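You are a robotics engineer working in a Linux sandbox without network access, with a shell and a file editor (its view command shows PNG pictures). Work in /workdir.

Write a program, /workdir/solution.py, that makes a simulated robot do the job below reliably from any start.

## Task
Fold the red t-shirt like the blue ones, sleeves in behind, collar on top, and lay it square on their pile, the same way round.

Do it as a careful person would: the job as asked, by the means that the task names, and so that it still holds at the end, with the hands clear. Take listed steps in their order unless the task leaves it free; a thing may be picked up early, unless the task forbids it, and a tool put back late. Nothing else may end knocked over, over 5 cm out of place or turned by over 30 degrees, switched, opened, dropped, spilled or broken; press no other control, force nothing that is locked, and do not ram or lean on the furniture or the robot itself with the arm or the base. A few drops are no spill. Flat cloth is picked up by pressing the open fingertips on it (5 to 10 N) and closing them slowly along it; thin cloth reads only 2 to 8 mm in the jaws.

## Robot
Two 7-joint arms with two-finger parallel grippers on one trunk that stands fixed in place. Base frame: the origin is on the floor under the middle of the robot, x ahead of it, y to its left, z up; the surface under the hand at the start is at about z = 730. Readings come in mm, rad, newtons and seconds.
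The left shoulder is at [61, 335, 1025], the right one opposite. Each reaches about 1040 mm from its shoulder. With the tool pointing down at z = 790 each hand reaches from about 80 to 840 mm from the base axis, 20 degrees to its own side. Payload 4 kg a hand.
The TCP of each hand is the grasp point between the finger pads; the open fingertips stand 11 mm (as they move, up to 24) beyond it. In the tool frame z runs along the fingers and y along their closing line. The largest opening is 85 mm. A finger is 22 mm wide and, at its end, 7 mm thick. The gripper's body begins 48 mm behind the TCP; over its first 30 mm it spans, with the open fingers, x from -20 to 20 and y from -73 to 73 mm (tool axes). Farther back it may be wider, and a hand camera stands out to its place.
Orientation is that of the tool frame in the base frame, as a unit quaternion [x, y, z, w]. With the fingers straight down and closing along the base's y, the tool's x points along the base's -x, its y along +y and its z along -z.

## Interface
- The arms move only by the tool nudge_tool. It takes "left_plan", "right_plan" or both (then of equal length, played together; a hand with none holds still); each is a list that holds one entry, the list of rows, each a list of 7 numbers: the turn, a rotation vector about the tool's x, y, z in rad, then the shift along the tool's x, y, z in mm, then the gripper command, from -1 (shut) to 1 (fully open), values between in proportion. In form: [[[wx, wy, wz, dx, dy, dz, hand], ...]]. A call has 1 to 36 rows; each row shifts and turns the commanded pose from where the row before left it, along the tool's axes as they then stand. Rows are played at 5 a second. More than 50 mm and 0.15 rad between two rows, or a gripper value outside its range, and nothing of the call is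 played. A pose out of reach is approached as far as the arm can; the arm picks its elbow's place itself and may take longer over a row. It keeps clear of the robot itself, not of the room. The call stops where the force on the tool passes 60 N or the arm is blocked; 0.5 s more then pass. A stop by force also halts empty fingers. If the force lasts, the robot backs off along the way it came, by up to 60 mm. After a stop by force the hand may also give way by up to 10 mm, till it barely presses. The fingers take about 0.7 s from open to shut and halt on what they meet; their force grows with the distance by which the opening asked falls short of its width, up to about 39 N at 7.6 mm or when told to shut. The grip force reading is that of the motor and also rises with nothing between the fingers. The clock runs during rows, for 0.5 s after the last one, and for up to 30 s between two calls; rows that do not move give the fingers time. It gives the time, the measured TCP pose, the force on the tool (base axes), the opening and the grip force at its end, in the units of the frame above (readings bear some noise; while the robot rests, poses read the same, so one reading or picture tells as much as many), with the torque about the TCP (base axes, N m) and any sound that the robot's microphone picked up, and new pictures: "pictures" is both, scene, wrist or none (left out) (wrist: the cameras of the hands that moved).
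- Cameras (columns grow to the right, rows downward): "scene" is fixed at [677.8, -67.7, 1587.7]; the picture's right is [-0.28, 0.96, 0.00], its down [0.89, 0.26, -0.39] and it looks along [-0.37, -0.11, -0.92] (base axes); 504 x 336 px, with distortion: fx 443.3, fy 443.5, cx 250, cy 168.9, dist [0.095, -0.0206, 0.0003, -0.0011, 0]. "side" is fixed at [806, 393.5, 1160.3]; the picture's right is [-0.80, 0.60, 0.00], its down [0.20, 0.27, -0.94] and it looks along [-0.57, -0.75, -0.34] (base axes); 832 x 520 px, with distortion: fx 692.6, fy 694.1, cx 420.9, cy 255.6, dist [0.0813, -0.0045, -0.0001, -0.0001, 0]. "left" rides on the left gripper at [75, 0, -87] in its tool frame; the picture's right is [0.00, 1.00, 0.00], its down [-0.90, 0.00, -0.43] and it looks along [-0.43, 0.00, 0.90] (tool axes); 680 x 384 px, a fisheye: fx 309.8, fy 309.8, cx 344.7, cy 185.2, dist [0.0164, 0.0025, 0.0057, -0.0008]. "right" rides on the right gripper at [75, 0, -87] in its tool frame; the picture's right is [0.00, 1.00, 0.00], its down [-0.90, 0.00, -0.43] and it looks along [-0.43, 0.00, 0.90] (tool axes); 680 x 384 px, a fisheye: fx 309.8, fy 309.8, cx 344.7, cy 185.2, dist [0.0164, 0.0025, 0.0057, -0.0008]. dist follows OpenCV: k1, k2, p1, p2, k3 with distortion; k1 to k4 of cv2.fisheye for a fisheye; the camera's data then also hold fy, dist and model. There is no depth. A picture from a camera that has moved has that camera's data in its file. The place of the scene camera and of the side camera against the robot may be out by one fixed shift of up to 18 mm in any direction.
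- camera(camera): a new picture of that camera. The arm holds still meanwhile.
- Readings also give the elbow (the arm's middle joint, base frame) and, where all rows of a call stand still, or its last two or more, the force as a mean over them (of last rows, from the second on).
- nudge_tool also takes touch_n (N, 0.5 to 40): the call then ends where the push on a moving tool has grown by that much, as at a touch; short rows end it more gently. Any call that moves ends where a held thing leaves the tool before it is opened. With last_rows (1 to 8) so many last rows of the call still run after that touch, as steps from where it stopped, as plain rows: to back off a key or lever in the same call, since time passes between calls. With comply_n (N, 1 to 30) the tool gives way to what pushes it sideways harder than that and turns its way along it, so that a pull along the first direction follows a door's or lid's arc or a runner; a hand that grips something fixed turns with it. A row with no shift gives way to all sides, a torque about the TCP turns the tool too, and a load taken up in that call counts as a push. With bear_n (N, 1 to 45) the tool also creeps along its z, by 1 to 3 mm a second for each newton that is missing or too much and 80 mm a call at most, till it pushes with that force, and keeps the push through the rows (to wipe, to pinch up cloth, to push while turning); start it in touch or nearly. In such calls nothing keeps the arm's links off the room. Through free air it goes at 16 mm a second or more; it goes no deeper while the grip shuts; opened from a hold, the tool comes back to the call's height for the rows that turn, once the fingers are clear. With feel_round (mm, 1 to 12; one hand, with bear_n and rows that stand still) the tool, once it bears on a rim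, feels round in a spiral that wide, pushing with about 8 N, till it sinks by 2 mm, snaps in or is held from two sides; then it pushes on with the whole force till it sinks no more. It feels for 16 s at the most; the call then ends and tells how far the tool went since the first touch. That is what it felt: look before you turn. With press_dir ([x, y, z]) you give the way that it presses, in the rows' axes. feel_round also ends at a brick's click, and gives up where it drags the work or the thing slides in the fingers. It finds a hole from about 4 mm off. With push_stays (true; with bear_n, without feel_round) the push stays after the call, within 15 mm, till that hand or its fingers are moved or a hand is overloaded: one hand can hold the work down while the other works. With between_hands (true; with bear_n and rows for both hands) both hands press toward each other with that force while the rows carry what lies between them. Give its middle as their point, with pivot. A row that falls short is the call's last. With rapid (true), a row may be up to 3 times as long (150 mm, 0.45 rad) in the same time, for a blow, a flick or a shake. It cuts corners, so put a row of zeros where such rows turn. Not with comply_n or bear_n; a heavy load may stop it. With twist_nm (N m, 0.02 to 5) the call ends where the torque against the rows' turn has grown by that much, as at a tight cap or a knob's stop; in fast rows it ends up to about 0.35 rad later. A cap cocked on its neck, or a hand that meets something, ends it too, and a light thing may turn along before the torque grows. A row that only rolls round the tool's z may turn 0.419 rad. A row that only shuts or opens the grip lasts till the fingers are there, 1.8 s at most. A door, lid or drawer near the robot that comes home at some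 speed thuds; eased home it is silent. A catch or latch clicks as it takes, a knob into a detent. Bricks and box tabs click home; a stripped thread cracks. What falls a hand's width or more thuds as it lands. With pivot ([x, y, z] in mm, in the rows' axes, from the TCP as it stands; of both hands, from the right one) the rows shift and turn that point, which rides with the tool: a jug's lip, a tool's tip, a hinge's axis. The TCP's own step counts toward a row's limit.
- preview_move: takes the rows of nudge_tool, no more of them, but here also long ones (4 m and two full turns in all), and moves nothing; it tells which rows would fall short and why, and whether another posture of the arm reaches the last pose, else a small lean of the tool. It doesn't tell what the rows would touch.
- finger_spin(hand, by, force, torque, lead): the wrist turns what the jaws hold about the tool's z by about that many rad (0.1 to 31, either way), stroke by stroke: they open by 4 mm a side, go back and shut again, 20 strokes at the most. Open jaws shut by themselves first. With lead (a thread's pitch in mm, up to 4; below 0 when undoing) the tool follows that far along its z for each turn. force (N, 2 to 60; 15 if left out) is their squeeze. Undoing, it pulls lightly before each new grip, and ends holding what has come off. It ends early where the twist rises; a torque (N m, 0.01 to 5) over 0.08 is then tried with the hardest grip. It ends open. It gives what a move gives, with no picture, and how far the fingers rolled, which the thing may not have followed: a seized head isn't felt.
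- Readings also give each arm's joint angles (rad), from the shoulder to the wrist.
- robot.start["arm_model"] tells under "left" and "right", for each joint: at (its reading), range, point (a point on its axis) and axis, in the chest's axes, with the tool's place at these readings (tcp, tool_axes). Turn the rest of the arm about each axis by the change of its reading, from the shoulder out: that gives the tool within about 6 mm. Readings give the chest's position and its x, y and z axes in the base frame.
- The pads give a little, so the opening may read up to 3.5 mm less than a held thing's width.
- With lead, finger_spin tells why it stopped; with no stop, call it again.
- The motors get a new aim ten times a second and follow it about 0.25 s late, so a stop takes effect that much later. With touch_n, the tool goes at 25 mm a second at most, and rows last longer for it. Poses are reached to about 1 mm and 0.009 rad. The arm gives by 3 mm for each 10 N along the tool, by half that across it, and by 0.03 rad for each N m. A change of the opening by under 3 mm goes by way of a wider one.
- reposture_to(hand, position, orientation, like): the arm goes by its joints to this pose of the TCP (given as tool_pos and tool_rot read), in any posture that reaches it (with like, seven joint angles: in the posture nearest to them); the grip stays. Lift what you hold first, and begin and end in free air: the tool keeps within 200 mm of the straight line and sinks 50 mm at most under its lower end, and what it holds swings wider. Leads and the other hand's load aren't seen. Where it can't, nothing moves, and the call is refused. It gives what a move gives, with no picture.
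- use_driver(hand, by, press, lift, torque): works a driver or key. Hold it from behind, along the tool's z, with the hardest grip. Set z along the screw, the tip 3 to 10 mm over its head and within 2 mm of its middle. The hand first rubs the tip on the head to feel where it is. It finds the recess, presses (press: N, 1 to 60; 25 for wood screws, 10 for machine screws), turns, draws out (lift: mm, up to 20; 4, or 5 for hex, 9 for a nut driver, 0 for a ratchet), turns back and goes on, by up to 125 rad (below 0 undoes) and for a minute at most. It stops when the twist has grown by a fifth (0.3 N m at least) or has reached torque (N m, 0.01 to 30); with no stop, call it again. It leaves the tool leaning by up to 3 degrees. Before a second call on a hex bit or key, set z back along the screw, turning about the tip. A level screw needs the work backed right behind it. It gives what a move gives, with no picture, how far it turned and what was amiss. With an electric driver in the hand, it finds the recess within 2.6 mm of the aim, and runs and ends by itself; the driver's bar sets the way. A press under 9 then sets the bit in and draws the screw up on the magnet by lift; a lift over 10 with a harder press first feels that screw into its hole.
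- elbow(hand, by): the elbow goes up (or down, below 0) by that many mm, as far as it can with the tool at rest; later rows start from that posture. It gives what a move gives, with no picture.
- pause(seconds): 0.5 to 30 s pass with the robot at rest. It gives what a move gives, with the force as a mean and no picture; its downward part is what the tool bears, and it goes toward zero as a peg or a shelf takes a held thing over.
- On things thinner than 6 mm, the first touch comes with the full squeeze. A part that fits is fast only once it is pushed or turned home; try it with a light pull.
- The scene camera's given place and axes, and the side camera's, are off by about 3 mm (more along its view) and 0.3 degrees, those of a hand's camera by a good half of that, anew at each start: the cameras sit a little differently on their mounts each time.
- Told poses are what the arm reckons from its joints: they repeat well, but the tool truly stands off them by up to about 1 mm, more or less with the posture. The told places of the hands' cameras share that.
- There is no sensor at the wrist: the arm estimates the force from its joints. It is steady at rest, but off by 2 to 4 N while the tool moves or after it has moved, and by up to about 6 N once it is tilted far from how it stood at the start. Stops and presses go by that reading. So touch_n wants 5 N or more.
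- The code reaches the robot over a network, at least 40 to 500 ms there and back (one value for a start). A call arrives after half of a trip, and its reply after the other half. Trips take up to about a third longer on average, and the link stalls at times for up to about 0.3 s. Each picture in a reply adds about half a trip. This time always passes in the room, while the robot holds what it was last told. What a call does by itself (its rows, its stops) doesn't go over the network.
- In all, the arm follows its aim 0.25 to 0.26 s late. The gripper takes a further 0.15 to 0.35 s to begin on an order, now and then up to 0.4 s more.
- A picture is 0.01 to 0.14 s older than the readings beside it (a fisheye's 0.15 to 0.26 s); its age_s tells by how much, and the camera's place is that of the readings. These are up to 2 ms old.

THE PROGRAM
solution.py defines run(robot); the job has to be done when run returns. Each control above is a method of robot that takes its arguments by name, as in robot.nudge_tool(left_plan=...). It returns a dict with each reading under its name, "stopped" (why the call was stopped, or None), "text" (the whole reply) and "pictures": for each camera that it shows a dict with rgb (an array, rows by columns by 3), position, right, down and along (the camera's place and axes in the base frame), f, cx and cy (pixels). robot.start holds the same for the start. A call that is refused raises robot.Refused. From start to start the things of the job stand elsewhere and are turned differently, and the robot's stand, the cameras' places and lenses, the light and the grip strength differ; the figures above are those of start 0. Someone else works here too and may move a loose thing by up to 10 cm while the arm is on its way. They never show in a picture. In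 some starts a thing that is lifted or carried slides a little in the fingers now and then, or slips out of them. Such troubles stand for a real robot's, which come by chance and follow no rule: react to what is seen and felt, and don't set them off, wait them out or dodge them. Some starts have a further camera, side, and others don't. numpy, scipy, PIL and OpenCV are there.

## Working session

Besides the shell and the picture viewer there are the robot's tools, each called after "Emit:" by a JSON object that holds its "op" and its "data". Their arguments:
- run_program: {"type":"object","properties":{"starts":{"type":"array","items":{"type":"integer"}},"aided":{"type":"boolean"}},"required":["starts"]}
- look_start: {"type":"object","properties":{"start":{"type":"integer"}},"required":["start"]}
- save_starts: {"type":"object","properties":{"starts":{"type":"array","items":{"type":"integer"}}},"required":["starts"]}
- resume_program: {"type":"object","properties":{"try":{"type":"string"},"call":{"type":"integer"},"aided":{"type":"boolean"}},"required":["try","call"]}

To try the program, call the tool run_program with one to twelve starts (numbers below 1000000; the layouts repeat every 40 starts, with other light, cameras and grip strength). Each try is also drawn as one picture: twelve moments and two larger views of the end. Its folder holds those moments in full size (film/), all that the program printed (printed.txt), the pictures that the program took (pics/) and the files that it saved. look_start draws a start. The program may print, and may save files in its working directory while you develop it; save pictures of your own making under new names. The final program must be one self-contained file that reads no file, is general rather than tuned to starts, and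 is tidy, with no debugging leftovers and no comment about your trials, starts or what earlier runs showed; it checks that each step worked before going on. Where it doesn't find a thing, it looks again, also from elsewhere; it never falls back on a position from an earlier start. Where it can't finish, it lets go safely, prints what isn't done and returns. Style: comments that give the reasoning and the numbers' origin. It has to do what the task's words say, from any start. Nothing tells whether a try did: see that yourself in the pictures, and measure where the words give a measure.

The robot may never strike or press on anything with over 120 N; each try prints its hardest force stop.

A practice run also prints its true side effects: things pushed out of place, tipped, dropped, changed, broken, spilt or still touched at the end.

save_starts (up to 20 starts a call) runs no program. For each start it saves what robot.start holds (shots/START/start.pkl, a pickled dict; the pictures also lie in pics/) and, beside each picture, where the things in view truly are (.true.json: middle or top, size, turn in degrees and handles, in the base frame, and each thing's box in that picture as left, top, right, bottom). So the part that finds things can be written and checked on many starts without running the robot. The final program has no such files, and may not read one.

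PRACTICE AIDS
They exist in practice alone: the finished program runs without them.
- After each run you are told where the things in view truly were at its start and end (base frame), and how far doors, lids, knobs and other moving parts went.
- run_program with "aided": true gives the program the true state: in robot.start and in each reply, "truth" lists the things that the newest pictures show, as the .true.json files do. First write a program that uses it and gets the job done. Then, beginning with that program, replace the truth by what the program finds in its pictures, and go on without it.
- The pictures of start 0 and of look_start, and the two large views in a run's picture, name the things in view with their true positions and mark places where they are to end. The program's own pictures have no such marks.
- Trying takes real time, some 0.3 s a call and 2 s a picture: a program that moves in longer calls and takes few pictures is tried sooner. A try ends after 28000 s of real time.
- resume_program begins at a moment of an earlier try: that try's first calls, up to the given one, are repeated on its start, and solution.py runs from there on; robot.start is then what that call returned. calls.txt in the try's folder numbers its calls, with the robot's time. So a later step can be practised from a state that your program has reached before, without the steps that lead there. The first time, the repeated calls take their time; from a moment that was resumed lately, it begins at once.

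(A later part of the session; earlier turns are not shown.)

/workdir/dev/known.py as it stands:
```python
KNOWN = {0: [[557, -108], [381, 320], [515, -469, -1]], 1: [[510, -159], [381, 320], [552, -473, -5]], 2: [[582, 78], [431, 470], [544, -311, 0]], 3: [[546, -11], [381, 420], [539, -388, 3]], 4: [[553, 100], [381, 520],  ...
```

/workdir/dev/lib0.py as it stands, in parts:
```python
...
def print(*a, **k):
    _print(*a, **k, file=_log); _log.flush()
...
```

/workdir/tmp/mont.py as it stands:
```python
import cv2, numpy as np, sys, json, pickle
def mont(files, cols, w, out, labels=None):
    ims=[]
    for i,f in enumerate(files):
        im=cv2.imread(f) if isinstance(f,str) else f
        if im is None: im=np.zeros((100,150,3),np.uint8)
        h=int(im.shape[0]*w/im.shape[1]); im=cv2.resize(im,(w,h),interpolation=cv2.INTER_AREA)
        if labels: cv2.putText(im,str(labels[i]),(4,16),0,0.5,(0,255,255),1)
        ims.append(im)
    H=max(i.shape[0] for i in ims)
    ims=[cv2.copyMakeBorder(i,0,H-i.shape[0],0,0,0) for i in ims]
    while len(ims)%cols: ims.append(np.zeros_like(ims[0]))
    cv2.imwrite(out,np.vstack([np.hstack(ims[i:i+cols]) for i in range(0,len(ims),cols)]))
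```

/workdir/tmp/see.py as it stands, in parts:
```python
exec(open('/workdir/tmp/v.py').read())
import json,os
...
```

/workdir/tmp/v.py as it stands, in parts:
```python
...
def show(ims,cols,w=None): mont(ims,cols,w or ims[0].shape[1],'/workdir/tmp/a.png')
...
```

View /workdir/tmp/a.png

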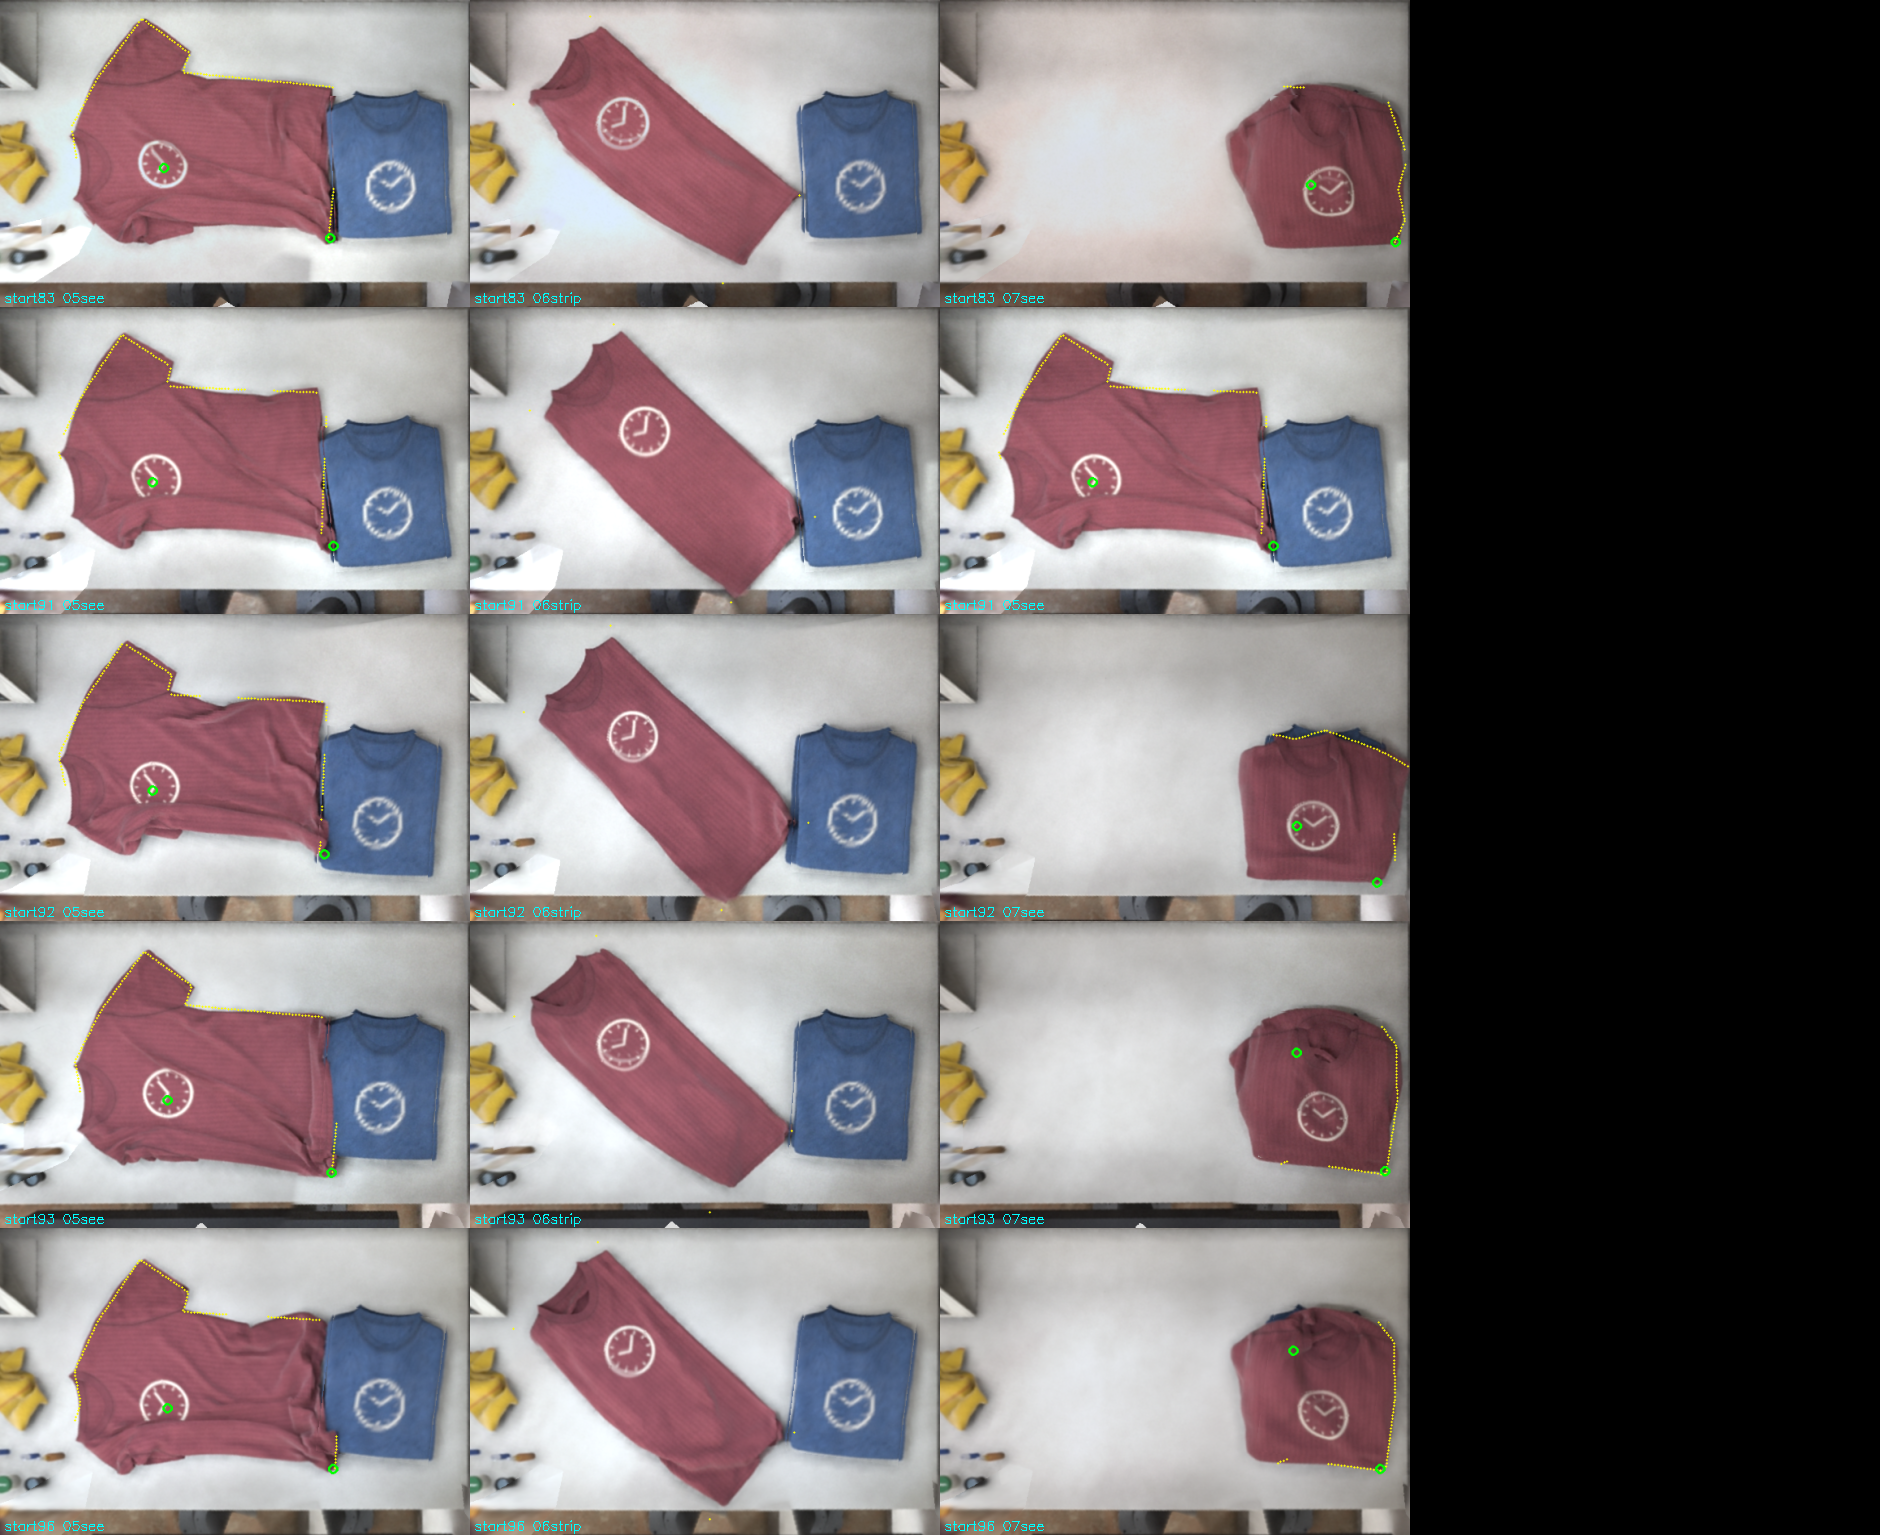

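```bash
cd /workdir && ls runs/015_start96/film; sed -n '/#21 /,$p' runs/015_start96/log.txt | cut -c1-230 | grep -v truth | head -130
```

```text
00_0s.png
01_16s.png
02_38s.png
03_55s.png
04_69s.png
05_88s.png
06_104s.png
07_126s.png
08_141s.png
09_158s.png
10_192s.png
11_208s.png
  #21 nudge t=86.2 real=911 L(846,442,643) r8 l62 o3.2 F2 sw3 R(844,-98,650) r17 l66 o3.2 F2 sw31
  #22 nudge t=87.6 real=925 L(846,445,644) r8 l62 o3.2 F3 sw3 R(845,-100,650) r17 l66 o3.2 F2 sw31
   TIGHT 545.7 19.0 [('left_ft_force', np.complex128(-1.5+3j), 0.3), ('left_mean force', np.complex128(-1.3+2.9j), 0.44), ('right_ft_force', np.complex128(2.3+0.8j), 0.3), ('right_mean force', np.complex128(2.4+0.7j), -0.22)]
  #23 nudge t=89.0 real=938 L(846,447,643) r8 l62 o3.2 F4 sw2 R(844,-103,650) r17 l66 o3.2 F3 sw32
   TIGHT 550.7 19.5 [('left_ft_force', np.complex128(-1.3+3.1j), 1.2), ('left_mean force', np.complex128(-1.4+2.9j), 1.13), ('right_ft_force', np.complex128(2.6+1.6j), -0.5), ('right_mean force', np.complex128(2.4+0.9j), -0.47)]
  #24 nudge t=90.4 real=953 L(846,450,643) r8 l62 o3.2 F4 sw3 R(843,-106,650) r17 l66 o3.2 F3 sw33
   TIGHT 555.7 27.6 [('left_ft_force', np.complex128(-2.6+3.4j), 0.8), ('left_mean force', np.complex128(-2.6+3.4j), 0.69), ('right_ft_force', np.complex128(2.9-0.4j), 0.3), ('right_mean force', np.complex128(2.4+0.1j), -0.59)]
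  #25 nudge t=91.7 real=964 L(846,453,644) r8 l62 o3.2 F4 sw3 R(844,-108,649) r17 l66 o3.2 F4 sw32
   TIGHT 560.7 37.0 [('left_ft_force', np.complex128(-3.3+2.5j), 0.7), ('left_mean force', np.complex128(-3.2+2.7j), 0.82), ('right_ft_force', np.complex128(4.1+1.3j), 0.1), ('right_mean force', np.complex128(4+1.3j), -0.12)]
  #26 nudge t=93.1 real=973 L(847,454,643) r7 l62 o3.2 F4 sw4 R(844,-110,650) r17 l66 o3.2 F4 sw32
   TIGHT 565.7 41.0 [('left_ft_force', np.complex128(-4.2+1.3j), 0.3), ('left_mean force', np.complex128(-4.1+1.6j), 0.28), ('right_ft_force', np.complex128(4-0.3j), -0.7), ('right_mean force', np.complex128(4.3+0.1j), -0.72)]
  #27 nudge t=94.5 real=983 L(846,457,643) r8 l62 o3.2 F5 sw3 R(843,-112,650) r17 l66 o3.2 F4 sw34
   TIGHT 570.7 46.5 [('left_ft_force', np.complex128(-5.1+1j), 0.8), ('left_mean force', np.complex128(-5+0.9j), 0.67), ('right_ft_force', np.complex128(4.2+0.4j), -1.5), ('right_mean force', np.complex128(4.6+0.7j), -1.15)]
  #28 nudge t=95.9 real=993 L(847,459,644) r8 l62 o3.2 F6 sw3 R(844,-115,650) r17 l66 o3.5 F6 sw34
   TIGHT 575.7 56.0 [('left_ft_force', np.complex128(-5.3+1.5j), 1.1), ('left_mean force', np.complex128(-5.2+1.6j), 0.85), ('right_ft_force', np.complex128(5.9+0.1j), -1.0), ('right_mean force', np.complex128(6.1+0.6j), -0.96)]
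  #29 nudge t=97.2 real=1003 L(846,461,643) r8 l62 o3.2 F6 sw3 R(843,-118,650) r17 l66 o3.5 F7 sw34
   TIGHT 580.7 67.5 [('left_ft_force', np.complex128(-6.2+0.1j), 1.4), ('left_mean force', np.complex128(-6.3+0.3j), 1.6), ('right_ft_force', np.complex128(7.3+0.4j), -0.8), ('right_mean force', np.complex128(6.7+0.2j), -0.55)]
  #30 nudge t=103.6 real=1071 L(366,355,29) r4 l0 o3.2 F2 sw6 R(362,-134,45) r32 l0 o3.2 F1 sw68
  #31 nudge t=105.5 real=1093 L(366,355,159) r4 l0 o32.0 F2 sw3 R(362,-135,175) r33 l0 o32.3 F1 sw57
  #32 nudge t=107.7 real=1098 L(383,240,392) r-16 l19 o84.8 F1 sw20 R(393,-275,392) r10 l19 o85.1 F1 sw31
  #33 nudge t=110.4 real=1102 L(711,236,393) r-9 l19 o84.8 F2 sw12 R(703,-273,392) r5 l19 o85.1 F1 sw31
pile (556.5-268.9j) -7.6
SEE box (544.5-47.9j) 0.0 384.0 238.0 fills 80.2 print (-142-31j) 0.7
SEE box (604.7+169.3j) 90.9 656.9 527.2 fills 66.7 print (97.8+94.4j) 76.9
   corner flat 87.5 off 57.4 turn 4.5
MATCH score 116.1 way 86.6 side -1 corner 100 shoulder (-71.2+200.2j) front 76.9 {'hem': 0, 'side': 90, 'armpit': 100, 'cuff': 100, 'sleeve': 100, 'shoulder': 100, 'neck': 100}
STEP fold_lengthwise
J pinch (650.4+438.9j) (623.3-102.5j) u -585.7 off pile 34.5
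  #34 nudge t=115.5 real=1113 L(651,440,15) r87 l0 o35.2 F2 sw36 R(624,-104,14) r87 l0 o34.9 F1 sw86
  #35 nudge t=119.3 real=1160 L(653,440,5) r87 l1 o4.8 F8 sw35 R(625,-103,6) r87 l0 o4.8 F9 sw87
strip at (300-310j) 45.0 cost 51.0
  #36 nudge t=124.3 real=1311 L(795,349,525) r45 l40 o3.8 F3 sw7 R(416,-28,527) r45 l16 o1.9 F0 sw33
  #37 nudge t=125.6 real=1343 L(797,351,525) r45 l40 o3.8 F4 sw7 R(414,-29,527) r45 l16 o1.9 F1 sw32
   TIGHT 539.3 9.6 [('left_ft_force', np.complex128(-2.8+2.7j), -0.7), ('left_mean force', np.complex128(-2.7+2.4j), -0.57), ('right_ft_force', np.complex128(-0.9+0.8j), -0.6), ('right_mean force', np.complex128(-0.9+0.8j), -0.25)
  #38 nudge t=127.0 real=1374 L(798,352,526) r45 l40 o3.8 F4 sw8 R(412,-32,527) r45 l16 o1.9 F1 sw32
   TIGHT 544.3 15.3 [('left_ft_force', np.complex128(-2.9+2.6j), -0.3), ('left_mean force', np.complex128(-2.9+2.4j), -0.45), ('right_ft_force', np.complex128(0.1-0.3j), -0.8), ('right_mean force', np.complex128(-0-0.2j), -0.93)]
  #39 nudge t=128.3 real=1401 L(801,354,525) r45 l42 o3.8 F3 sw9 R(410,-33,527) r45 l16 o1.9 F1 sw32
   TIGHT 549.3 14.9 [('left_ft_force', np.complex128(-2.1+2.8j), -0.4), ('left_mean force', np.complex128(-2.2+2.5j), -0.63), ('right_ft_force', np.complex128(0.9+1.1j), 0.0), ('right_mean force', np.complex128(0.9+0.9j), 0.05)]
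  #40 nudge t=129.7 real=1428 L(802,356,525) r45 l42 o3.8 F3 sw8 R(408,-35,528) r45 l16 o1.9 F0 sw32
   TIGHT 554.3 14.2 [('left_ft_force', np.complex128(-2.6+1.8j), 0.8), ('left_mean force', np.complex128(-2.4+1.8j), 0.66), ('right_ft_force', np.complex128(0.2+0.2j), 0.4), ('right_mean force', np.complex128(0.7-0.1j), 0.09)]
  #41 nudge t=131.1 real=1456 L(803,358,526) r45 l42 o3.8 F4 sw8 R(407,-37,527) r45 l16 o1.9 F2 sw31
   TIGHT 559.3 20.6 [('left_ft_force', np.complex128(-3.1+2.6j), 0.1), ('left_mean force', np.complex128(-3.3+2.7j), 0.39), ('right_ft_force', np.complex128(1.1-0.2j), -1.5), ('right_mean force', np.complex128(0.9+0j), -1.23)]
  #42 nudge t=132.5 real=1484 L(806,359,525) r45 l42 o3.8 F2 sw7 R(405,-38,527) r45 l16 o1.9 F1 sw30
   TIGHT 564.3 10.6 [('left_ft_force', np.complex128(-1.6+1.5j), 0.3), ('left_mean force', np.complex128(-2.2+1.3j), 0.29), ('right_ft_force', np.complex128(0.5+0.4j), -0.4), ('right_mean force', np.complex128(0.1+0.4j), -0.46)]
  #43 nudge t=133.9 real=1513 L(807,361,526) r45 l42 o3.8 F3 sw8 R(403,-40,528) r45 l16 o1.9 F2 sw29
   TIGHT 569.3 21.9 [('left_ft_force', np.complex128(-2.6+1.8j), 0.0), ('left_mean force', np.complex128(-2.6+1.8j), 0.25), ('right_ft_force', np.complex128(1.8+0.6j), 0.5), ('right_mean force', np.complex128(1.1+0.4j), 0.52)]
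  #44 nudge t=135.2 real=1540 L(809,363,525) r45 l42 o3.8 F3 sw7 R(402,-42,526) r45 l16 o1.9 F1 sw29
   TIGHT 574.3 15.6 [('left_ft_force', np.complex128(-2.6+1.3j), -0.3), ('left_mean force', np.complex128(-2.5+0.9j), -0.12), ('right_ft_force', np.complex128(0.5+0.4j), -0.1), ('right_mean force', np.complex128(0.4+0.1j), -0.39)]
  #45 nudge t=136.6 real=1569 L(810,365,525) r45 l42 o3.8 F4 sw8 R(400,-44,528) r45 l16 o1.9 F1 sw29
   TIGHT 579.3 13.5 [('left_ft_force', np.complex128(-2.8+2j), -0.6), ('left_mean force', np.complex128(-2.7+1.8j), -0.84), ('right_ft_force', np.complex128(-0.1+0.6j), -1.0), ('right_mean force', np.complex128(-0.2+0.2j), -0.6)]
  #46 nudge t=138.0 real=1595 L(813,366,525) r45 l42 o3.8 F5 sw7 R(397,-45,527) r45 l16 o1.9 F1 sw28
   TIGHT 584.3 26.2 [('left_ft_force', np.complex128(-4.3+2.2j), -0.3), ('left_mean force', np.complex128(-4+2.1j), -0.29), ('right_ft_force', np.complex128(1+0.9j), -0.2), ('right_mean force', np.complex128(0.8+0.6j), -0.29)]
  #47 nudge t=139.3 real=1621 L(815,369,525) r45 l42 o3.8 F4 sw6 R(396,-48,527) r45 l16 o1.9 F1 sw27
   TIGHT 589.3 24.1 [('left_ft_force', np.complex128(-3.5+1j), -0.1), ('left_mean force', np.complex128(-3.3+1.2j), -0.33), ('right_ft_force', np.complex128(1.3+0.4j), 0.0), ('right_mean force', np.complex128(0.7+0j), -0.01)]
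  #48 nudge t=140.7 real=1639 L(816,370,526) r45 l44 o3.8 F3 sw8 R(394,-48,528) r45 l16 o1.9 F2 sw26
   TIGHT 594.3 23.7 [('left_ft_force', np.complex128(-3.2+0.8j), -0.4), ('left_mean force', np.complex128(-3.1+0.6j), -0.57), ('right_ft_force', np.complex128(1.6+0.1j), -0.9), ('right_mean force', np.complex128(1.3-0.1j), -1.14)]
  #49 nudge t=142.1 real=1664 L(818,372,526) r45 l44 o3.8 F4 sw8 R(393,-50,527) r45 l16 o1.9 F1 sw25
   TIGHT 599.3 24.1 [('left_ft_force', np.complex128(-3.8+0.8j), -0.1), ('left_mean force', np.complex128(-3.8+1.1j), 0.02), ('right_ft_force', np.complex128(1+0.1j), -0.7), ('right_mean force', np.complex128(1.3+0.1j), -0.23)]
  #50 nudge t=148.5 real=1803 L(869,320,12) r44 l18 o3.8 F5 sw11 R(442,-102,42) r45 l0 o1.9 F2 sw86
  #51 nudge t=151.4 real=1842 L(868,321,137) r44 l19 o32.0 F2 sw8 R(441,-102,172) r45 l0 o32.0 F1 sw79
  #52 nudge t=155.0 real=1848 L(381,240,390) r-16 l19 o85.1 F2 sw16 R(392,-274,394) r10 l19 o85.1 F1 sw36
  #53 nudge t=157.8 real=1853 L(711,236,393) r-9 l19 o85.1 F1 sw7 R(701,-272,392) r6 l19 o85.1 F1 sw36
pile (556.5-268.9j) -7.6
SEE box (467.5-19.9j) 0.0 386.0 182.0 fills 57.2 print (-467.5+19.9j) 0.0
SEE box (566.7+216.6j) 45.9 674.0 298.4 fills 90.6 print (94.5-12.3j) 100.0
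STEP fold_across
  #54 nudge t=162.0 real=1864 L(458,278,16) r-44 l21 o34.9 F3 sw97 R(631,110,15) r-44 l21 o35.2 F1 sw7
  #55 nudge t=165.6 real=1909 L(461,275,8) r-44 l21 o4.8 F8 sw100 R(637,106,8) r-44 l21 o4.8 F8 sw5
cross: short 0.0 span 234.0
  #56 nudge t=172.2 real=1989 L(801,-182,431) r-98 l62 o2.6 F2 sw60 R(771,-414,430) r-98 l40 o2.6 F1 sw17
  #57 nudge t=173.5 real=2003 L(801,-180,431) r-98 l62 o2.6 F2 sw61 R(771,-417,430) r-98 l40 o2.6 F1 sw17
   TIGHT 239.2 -0.5 [('left_ft_force', np.complex128(0.2+1.2j), -1.0), ('left_mean force', np.complex128(1.4j), -0.92), ('right_ft_force', np.complex128(0.1+1.2j), -0.1), ('right_mean force', np.complex128(0.5+0.6j), 0.2)]
  #58 nudge t=174.9 real=2016 L(801,-177,431) r-98 l62 o2.6 F2 sw62 R(770,-419,430) r-98 l40 o2.6 F1 sw18
   TIGHT 244.2 -3.6 [('left_ft_force', np.complex128(1+1j), -1.2), ('left_mean force', np.complex128(0.8+0.9j), -0.99), ('right_ft_force', np.complex128(0.3+0.3j), 0.4), ('right_mean force', np.complex128(0.1-0.2j), 0.16)]
  #59 nudge t=176.3 real=2029 L(803,-175,431) r-98 l63 o2.6 F1 sw65 R(770,-422,430) r-98 l40 o2.6 F1 sw18
   TIGHT 249.2 -6.2 [('left_ft_force', np.complex128(0.6+1.1j), -0.2), ('left_mean force', np.complex128(0.6+0.8j), -0.35), ('right_ft_force', np.complex128(-0.7-0.2j), -0.4), ('right_mean force', np.complex128(-0.5-0.1j), -0.77)]
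  #60 nudge t=177.7 real=2041 L(802,-172,431) r-98 l62 o2.6 F2 sw65 R(770,-424,430) r-98 l40 o2.6 F0 sw18
   TIGHT 254.2 0.2 [('left_ft_force', np.complex128(0.1+1.2j), -1.7), ('left_mean force', np.complex128(1.4j), -1.57), ('right_ft_force', np.complex128(0.2+0.1j), -0.4), ('right_mean force', np.complex128(0.3-0.1j), -0.47)]
  #61 nudge t=179.1 real=2054 L(802,-170,431) r-98 l62 o2.6 F1 sw67 R(769,-427,431) r-98 l40 o2.6 F2 sw19
   TIGHT 259.2 9.7 [('left_ft_force', np.complex128(1.3j), -0.2), ('left_mean force', np.complex128(0.1+1.3j), -0.43), ('right_ft_force', np.complex128(2-0.5j), -0.7), ('right_mean force', np.complex128(1-0.2j), -0.69)]
  #62 nudge t=180.4 real=2065 L(803,-167,431) r-98 l62 o2.6 F1 sw67 R(770,-429,429) r-98 l40 o2.6 F1 sw19
   TIGHT 264.2 5.0 [('left_ft_force', np.complex128(-0.5+0.7j), -0.3), ('left_mean force', np.complex128(-0.4+0.9j), -0.12), ('right_ft_force', np.complex128(0.5-0j), 0.0), ('right_mean force', np.complex128(0.3-0.1j), 0.05)]
  #63 nudge t=181.8 real=2075 L(803,-165,431) r-98 l63 o2.6 F1 sw69 R(768,-431,430) r-98 l40 o2.6 F2 sw19
   TIGHT 269.2 10.1 [('left_ft_force', np.complex128(-0.6+0.6j), -0.2), ('left_mean force', np.complex128(-0.5+0.8j), -0.16), ('right_ft_force', np.complex128(1.4+0.6j), -0.5), ('right_mean force', np.complex128(1.4+0.4j), -0.07)]
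  #64 nudge t=183.2 real=2086 L(804,-162,431) r-98 l62 o2.6 F1 sw68 R(769,-434,430) r-98 l40 o2.6 F3 sw18
   TIGHT 274.2 18.0 [('left_ft_force', np.complex128(-1.2+0.2j), -0.6), ('left_mean force', np.complex128(-1.3+0.5j), -0.44), ('right_ft_force', np.complex128(2.4+0.4j), -2.0), ('right_mean force', np.complex128(2.2+0.2j), -1.19)]
  #65 nudge t=184.5 real=2095 L(803,-160,431) r-98 l62 o2.6 F3 sw68 R(767,-437,430) r-98 l40 o2.6 F3 sw19
   TIGHT 279.2 28.0 [('left_ft_force', np.complex128(-2.5+0.8j), -1.1), ('left_mean force', np.complex128(-2.4+0.8j), -1.21), ('right_ft_force', np.complex128(3.1-0.4j), -0.2), ('right_mean force', np.complex128(2.9-0.7j), -0.37)]
  #66 nudge t=185.9 real=2104 L(804,-158,431) r-98 l62 o2.6 F4 sw68 R(768,-438,430) r-98 l40 o2.6 F2 sw19
   TIGHT 284.2 28.1 [('left_ft_force', np.complex128(-4+0.2j), -0.2), ('left_mean force', np.complex128(-3.5+0.4j), -0.7), ('right_ft_force', np.complex128(1.7+0.4j), -0.9), ('right_mean force', np.complex128(2.5+0.6j), -0.49)]
  #67 nudge t=187.3 real=2112 L(804,-156,430) r-98 l62 o2.6 F5 sw69 R(768,-441,430) r-98 l40 o2.6 F5 sw19
   TIGHT 289.2 48.5 [('left_ft_force', np.complex128(-4.9+0.8j), 1.1), ('left_mean force', np.complex128(-5.1+0.6j), 0.87), ('right_ft_force', np.complex128(4.8-0.2j), -0.2), ('right_mean force', np.complex128(4.3+0.2j), 0.04)]
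  #68 nudge t=192.4 real=2166 L(395,-101,47) r-98 l30 o2.6 F5 sw132 R(357,-388,45) r-98 l30 o2.6 F5 sw54
  #69 nudge t=195.3 real=2193 L(394,-100,176) r-98 l30 o32.3 F3 sw115 R(355,-388,173) r-98 l30 o32.3 F1 sw28
  #70 nudge t=199.5 real=2199 L(384,240,393) r-16 l19 o85.1 F2 sw38 R(393,-275,392) r10 l19 o84.8 F2 sw31
  #71 nudge t=202.2 real=2203 L(711,236,392) r-9 l19 o85.1 F2 sw29 R(702,-272,393) r6 l19 o84.8 F0 sw41
pile (556.5-268.9j) -7.6
SEE box (556.4-249.3j) 85.8 383.0 382.6 fills 85.1 print (-30.8+70.4j) 96.7
SEE box (554.2-250.2j) 85.6 404.4 387.7 fills 83.2 print (-30.3+67.5j) 96.9
   corner flat 0.0 off 0.0 turn -0.0
MATCH score 68.3 way -66.7 side -1 corner 0 shoulder (-71.2+200.2j) front 0.0 {'hem': 0, 'side': 26, 'armpit': 0, 'cuff': 100, 'sleeve': 100, 'shoulder': 100, 'neck': 100}
STEP open_out
  #72 nudge t=207.0 real=2207 L(503,698,371) r40 l2 o85.1 F2 sw11 R(428,-416,95) r-95 l6 o35.5 F0 sw124
     > stops so far: 1, the hardest at 60 N
     > stopped in row 18 (right hand): the force on the tool passed its limit at 60 N (the readings are from after the stop); the commanded pose is now the measured one
SETBACK a move was stopped: stopped in row 18 (right hand): the force on the tool passed its limit at 60 N (the readings are from after the stop); the commanded pose is now the measured one
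  #73 nudge t=208.3 real=2209 L(502,699,371) r40 l2 o85.1 F2 sw10 R(427,-414,198) r-95 l5 o84.8 F6 sw101
     > stops so far: 1, the hardest at 60 N
```

View /workdir/runs/015_start96/film.png

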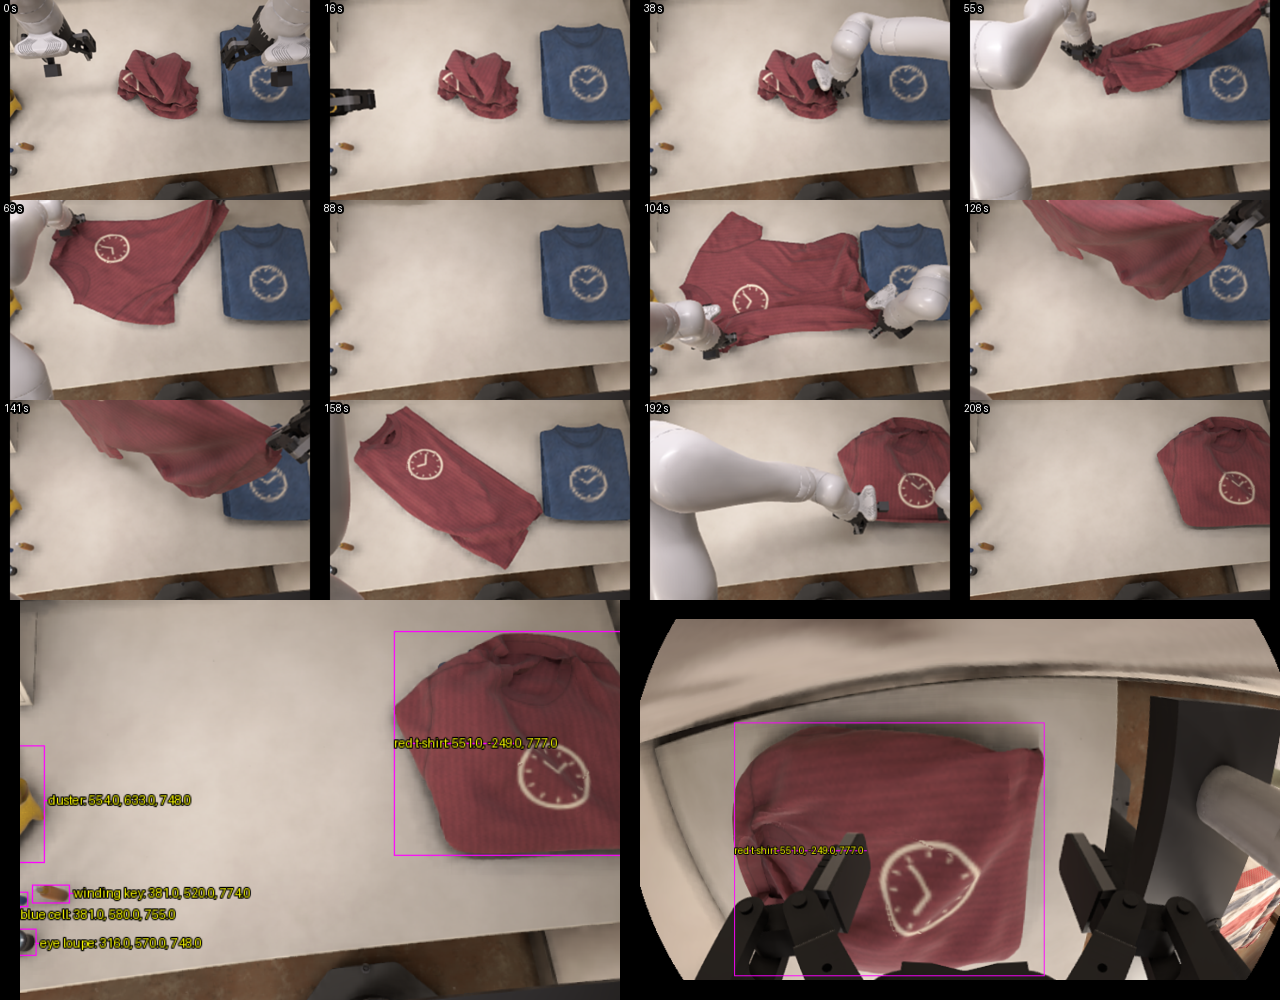

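```bash
cd /workdir && for s in 83 91 92 93 98; do echo $s $(ls runs/015_start$s/film | tr '\n' ' '); grep -A200 "STEP fold_across" runs/015_start$s/log.txt | grep -E "^  #|TIGHT|cross" | awk '/TIGHT/{printf "%s:%s ",$2,$3; next} {n++; if(n<=4 || $0 ~ /,4[0-9]\)/) print substr($0,1,130)}' | head -8; echo; done; cat > tmp/q.py <<'EOF'
exec(open('/workdir/tmp/v.py').read())
ims=[]
for s in (83,91,92,93,98):
    for f in sorted(glob.glob(f'/workdir/runs/015_start{s}/film/*.png'))[-3:]:
        im=cv2.imread(f); cv2.putText(im,f'{s} '+os.path.basename(f),(5,im.shape[0]-8),0,0.6,(255,255,0),2); ims.append(im)
show(ims,3)
EOF
python3 tmp/q.py; python3 -c "
exec(open('/workdir/dev/known.py').read())
print(sorted([(k[2][1],k[2][0],k[1][0]-135,k[1][1]-1005-k[2][1],i) for i,k in (KNOWN.items() if isinstance(KNOWN,dict) else enumerate(KNOWN))]))"
```

```text
83 00_0s.png 01_16s.png 02_39s.png 03_52s.png 04_74s.png 05_91s.png 06_111s.png 07_128s.png 08_151s.png 09_171s.png 10_205s.png 11_222s.png
STEP fold_across
  #55 nudge t=170.5 real=1601 L(472,168,15) r-41 l21 o34.9 F1 sw55 R(647,15,15) r-41 l21 o35.2 F1 sw10
  #56 nudge t=174.4 real=1659 L(478,165,8) r-41 l22 o2.9 F11 sw53 R(653,12,7) r-41 l21 o3.2 F8 sw8
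cross: short 0.0 span 222.4
226.1:-1.2 231.1:9.0 236.1:5.5 241.1:11.5 246.1:14.7 251.1:15.4 256.1:12.7 261.1:18.5 266.1:29.8 271.1:34.6 276.1:27.2 281.1:34.1 286.1:39.8 
91 00_0s.png 01_16s.png 02_37s.png 03_55s.png 04_77s.png 05_91s.png 06_111s.png 07_128s.png 08_153s.png 09_175s.png 10_208s.png 11_224s.png
STEP fold_across
  #56 nudge t=165.6 real=1883 L(451,237,14) r-44 l21 o35.7 F3 sw93 R(628,70,14) r-44 l21 o34.9 F2 sw23
  #57 nudge t=169.6 real=1950 L(456,235,8) r-44 l21 o3.1 F8 sw94 R(633,68,9) r-44 l21 o6.1 F9 sw23
cross: short 0.0 span 232.6
237.7:-5.1 242.7:-3.0 247.7:8.2 252.7:11.4 257.7:21.1 262.7:19.9 267.7:27.7 272.7:26.4 277.7:41.7   #68 nudge t=193.4 real=2177 L(287,-151,52) r-85 l30 o2.3 F4 sw81 R(313,-429,49) r-86 l30 o2.3 F5 sw122

92 00_0s.png 01_23s.png 02_37s.png 03_63s.png 04_74s.png 05_92s.png 06_109s.png 07_133s.png 08_151s.png 09_184s.png 10_205s.png 11_233s.png
STEP fold_across
  #54 nudge t=164.4 real=1910 L(460,253,16) r-45 l21 o35.2 F3 sw92 R(633,83,14) r-45 l21 o35.2 F1 sw20
  #55 nudge t=168.1 real=1963 L(466,250,9) r-45 l21 o6.5 F7 sw92 R(638,80,9) r-45 l21 o2.0 F8 sw19
cross: short 0.0 span 232.0
240.2:19.6 245.2:21.6 250.2:20.8 255.2:25.6 260.2:23.8 265.2:35.6 270.2:42.3 275.2:45.2 280.2:48.9 285.2:57.3 290.2:70.1 
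93 00_0s.png 01_24s.png 02_38s.png 03_61s.png 04_76s.png 05_95s.png 06_106s.png 07_131s.png 08_146s.png 09_174s.png 10_198s.png 11_231s.png
STEP fold_across
  #56 nudge t=174.5 real=1807 L(418,130,15) r-45 l21 o35.6 F2 sw55 R(578,-30,14) r-45 l21 o34.8 F2 sw2
  #57 nudge t=181.2 real=1909 L(423,127,8) r-45 l21 o2.9 F10 sw54 R(584,-34,7) r-45 l21 o3.2 F9 sw2
cross: short 0.0 span 217.0
220.9:-4.1 225.9:-5.8 230.9:-7.0 235.9:-6.1 240.9:-10.4 245.9:-1.0 250.9:2.1 255.9:5.1 260.9:-0.1 265.9:11.3 270.9:15.3 275.9:26.1 280.9:41.5   #72 nudge t=212.2 real=2196 L(315,-263,48) r-94 l30 o2.9 F5 sw93 R(290,-544,47) r-95 l30 o2.9 F7 sw164

98 00_0s.png 01_22s.png 02_37s.png 03_60s.png 04_81s.png 05_99s.png 06_116s.png 07_143s.png 08_168s.png 09_206s.png 10_234s.png 11_261s.png
STEP fold_across
  #56 nudge t=184.3 real=1957 L(407,173,15) r-39 l18 o34.9 F2 sw43 R(591,21,14) r-39 l21 o35.3 F3 sw17
  #57 nudge t=188.2 real=2001 L(409,170,8) r-39 l18 o2.7 F10 sw44 R(595,20,9) r-39 l21 o2.7 F10 sw18
cross: short 0.0 span 228.6
233.3:2.3 238.3:6.3 243.3:6.8 248.3:2.8 253.3:6.8 258.3:19.4 263.3:19.8 268.3:25.8 273.3:32.3 278.3:40.3 283.3:49.3 
[(-790, 470, 246, -195, 19), (-712, 441, 196, -223, 6), (-710, 561, 296, -225, 14), (-607, 401, 196, -228, 20), (-594, 531, 246, -191, 17), (-530, 487, 246, -205, 39), (-516, 481, 196, -219, 10), (-485, 435, 196, -200, 28), (-473, 552, 246, -212, 1), (-469, 515, 246, -216, 0), (-468, 487, 246, -217, 31), (-461, 459, 196, -224, 30), (-438, 481, 196, -247, 38), (-420, 490, 196, -215, 13), (-412, 570, 246, -223, 26), (-406, 472, 246, -229, 9), (-405, 464, 196, -230, 27), (-402, 478, 246, -233, 24), (-388, 539, 246, -197, 3), (-378, 409, 196, -207, 25), (-376, 489, 196, -209, 36), (-373, 505, 246, -212, 21), (-366, 499, 246, -219, 32), (-351, 416, 196, -184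, 18), (-345, 519, 296, -190, 29), (-339, 572, 296, -196, 22), (-327, 438, 196, -208, 23), (-327, 534, 296, -208, 35), (-317, 525, 196, -218, 7), (-311, 544, 296, -224, 2), (-309, 611, 296, -226, 37), (-308, 534, 246, -227, 33), (-304, 438, 196, -231, 15), (-303, 602, 296, -232, 8), (-299, 551, 246, -186, 5), (-278, 491, 246, -207, 11), (-270, 560, 246, -215, 16), (-267, 697, 346, -218, 34), (-266, 542, 246, -219, 4), (-264, 479, 246, -221, 12)]
```

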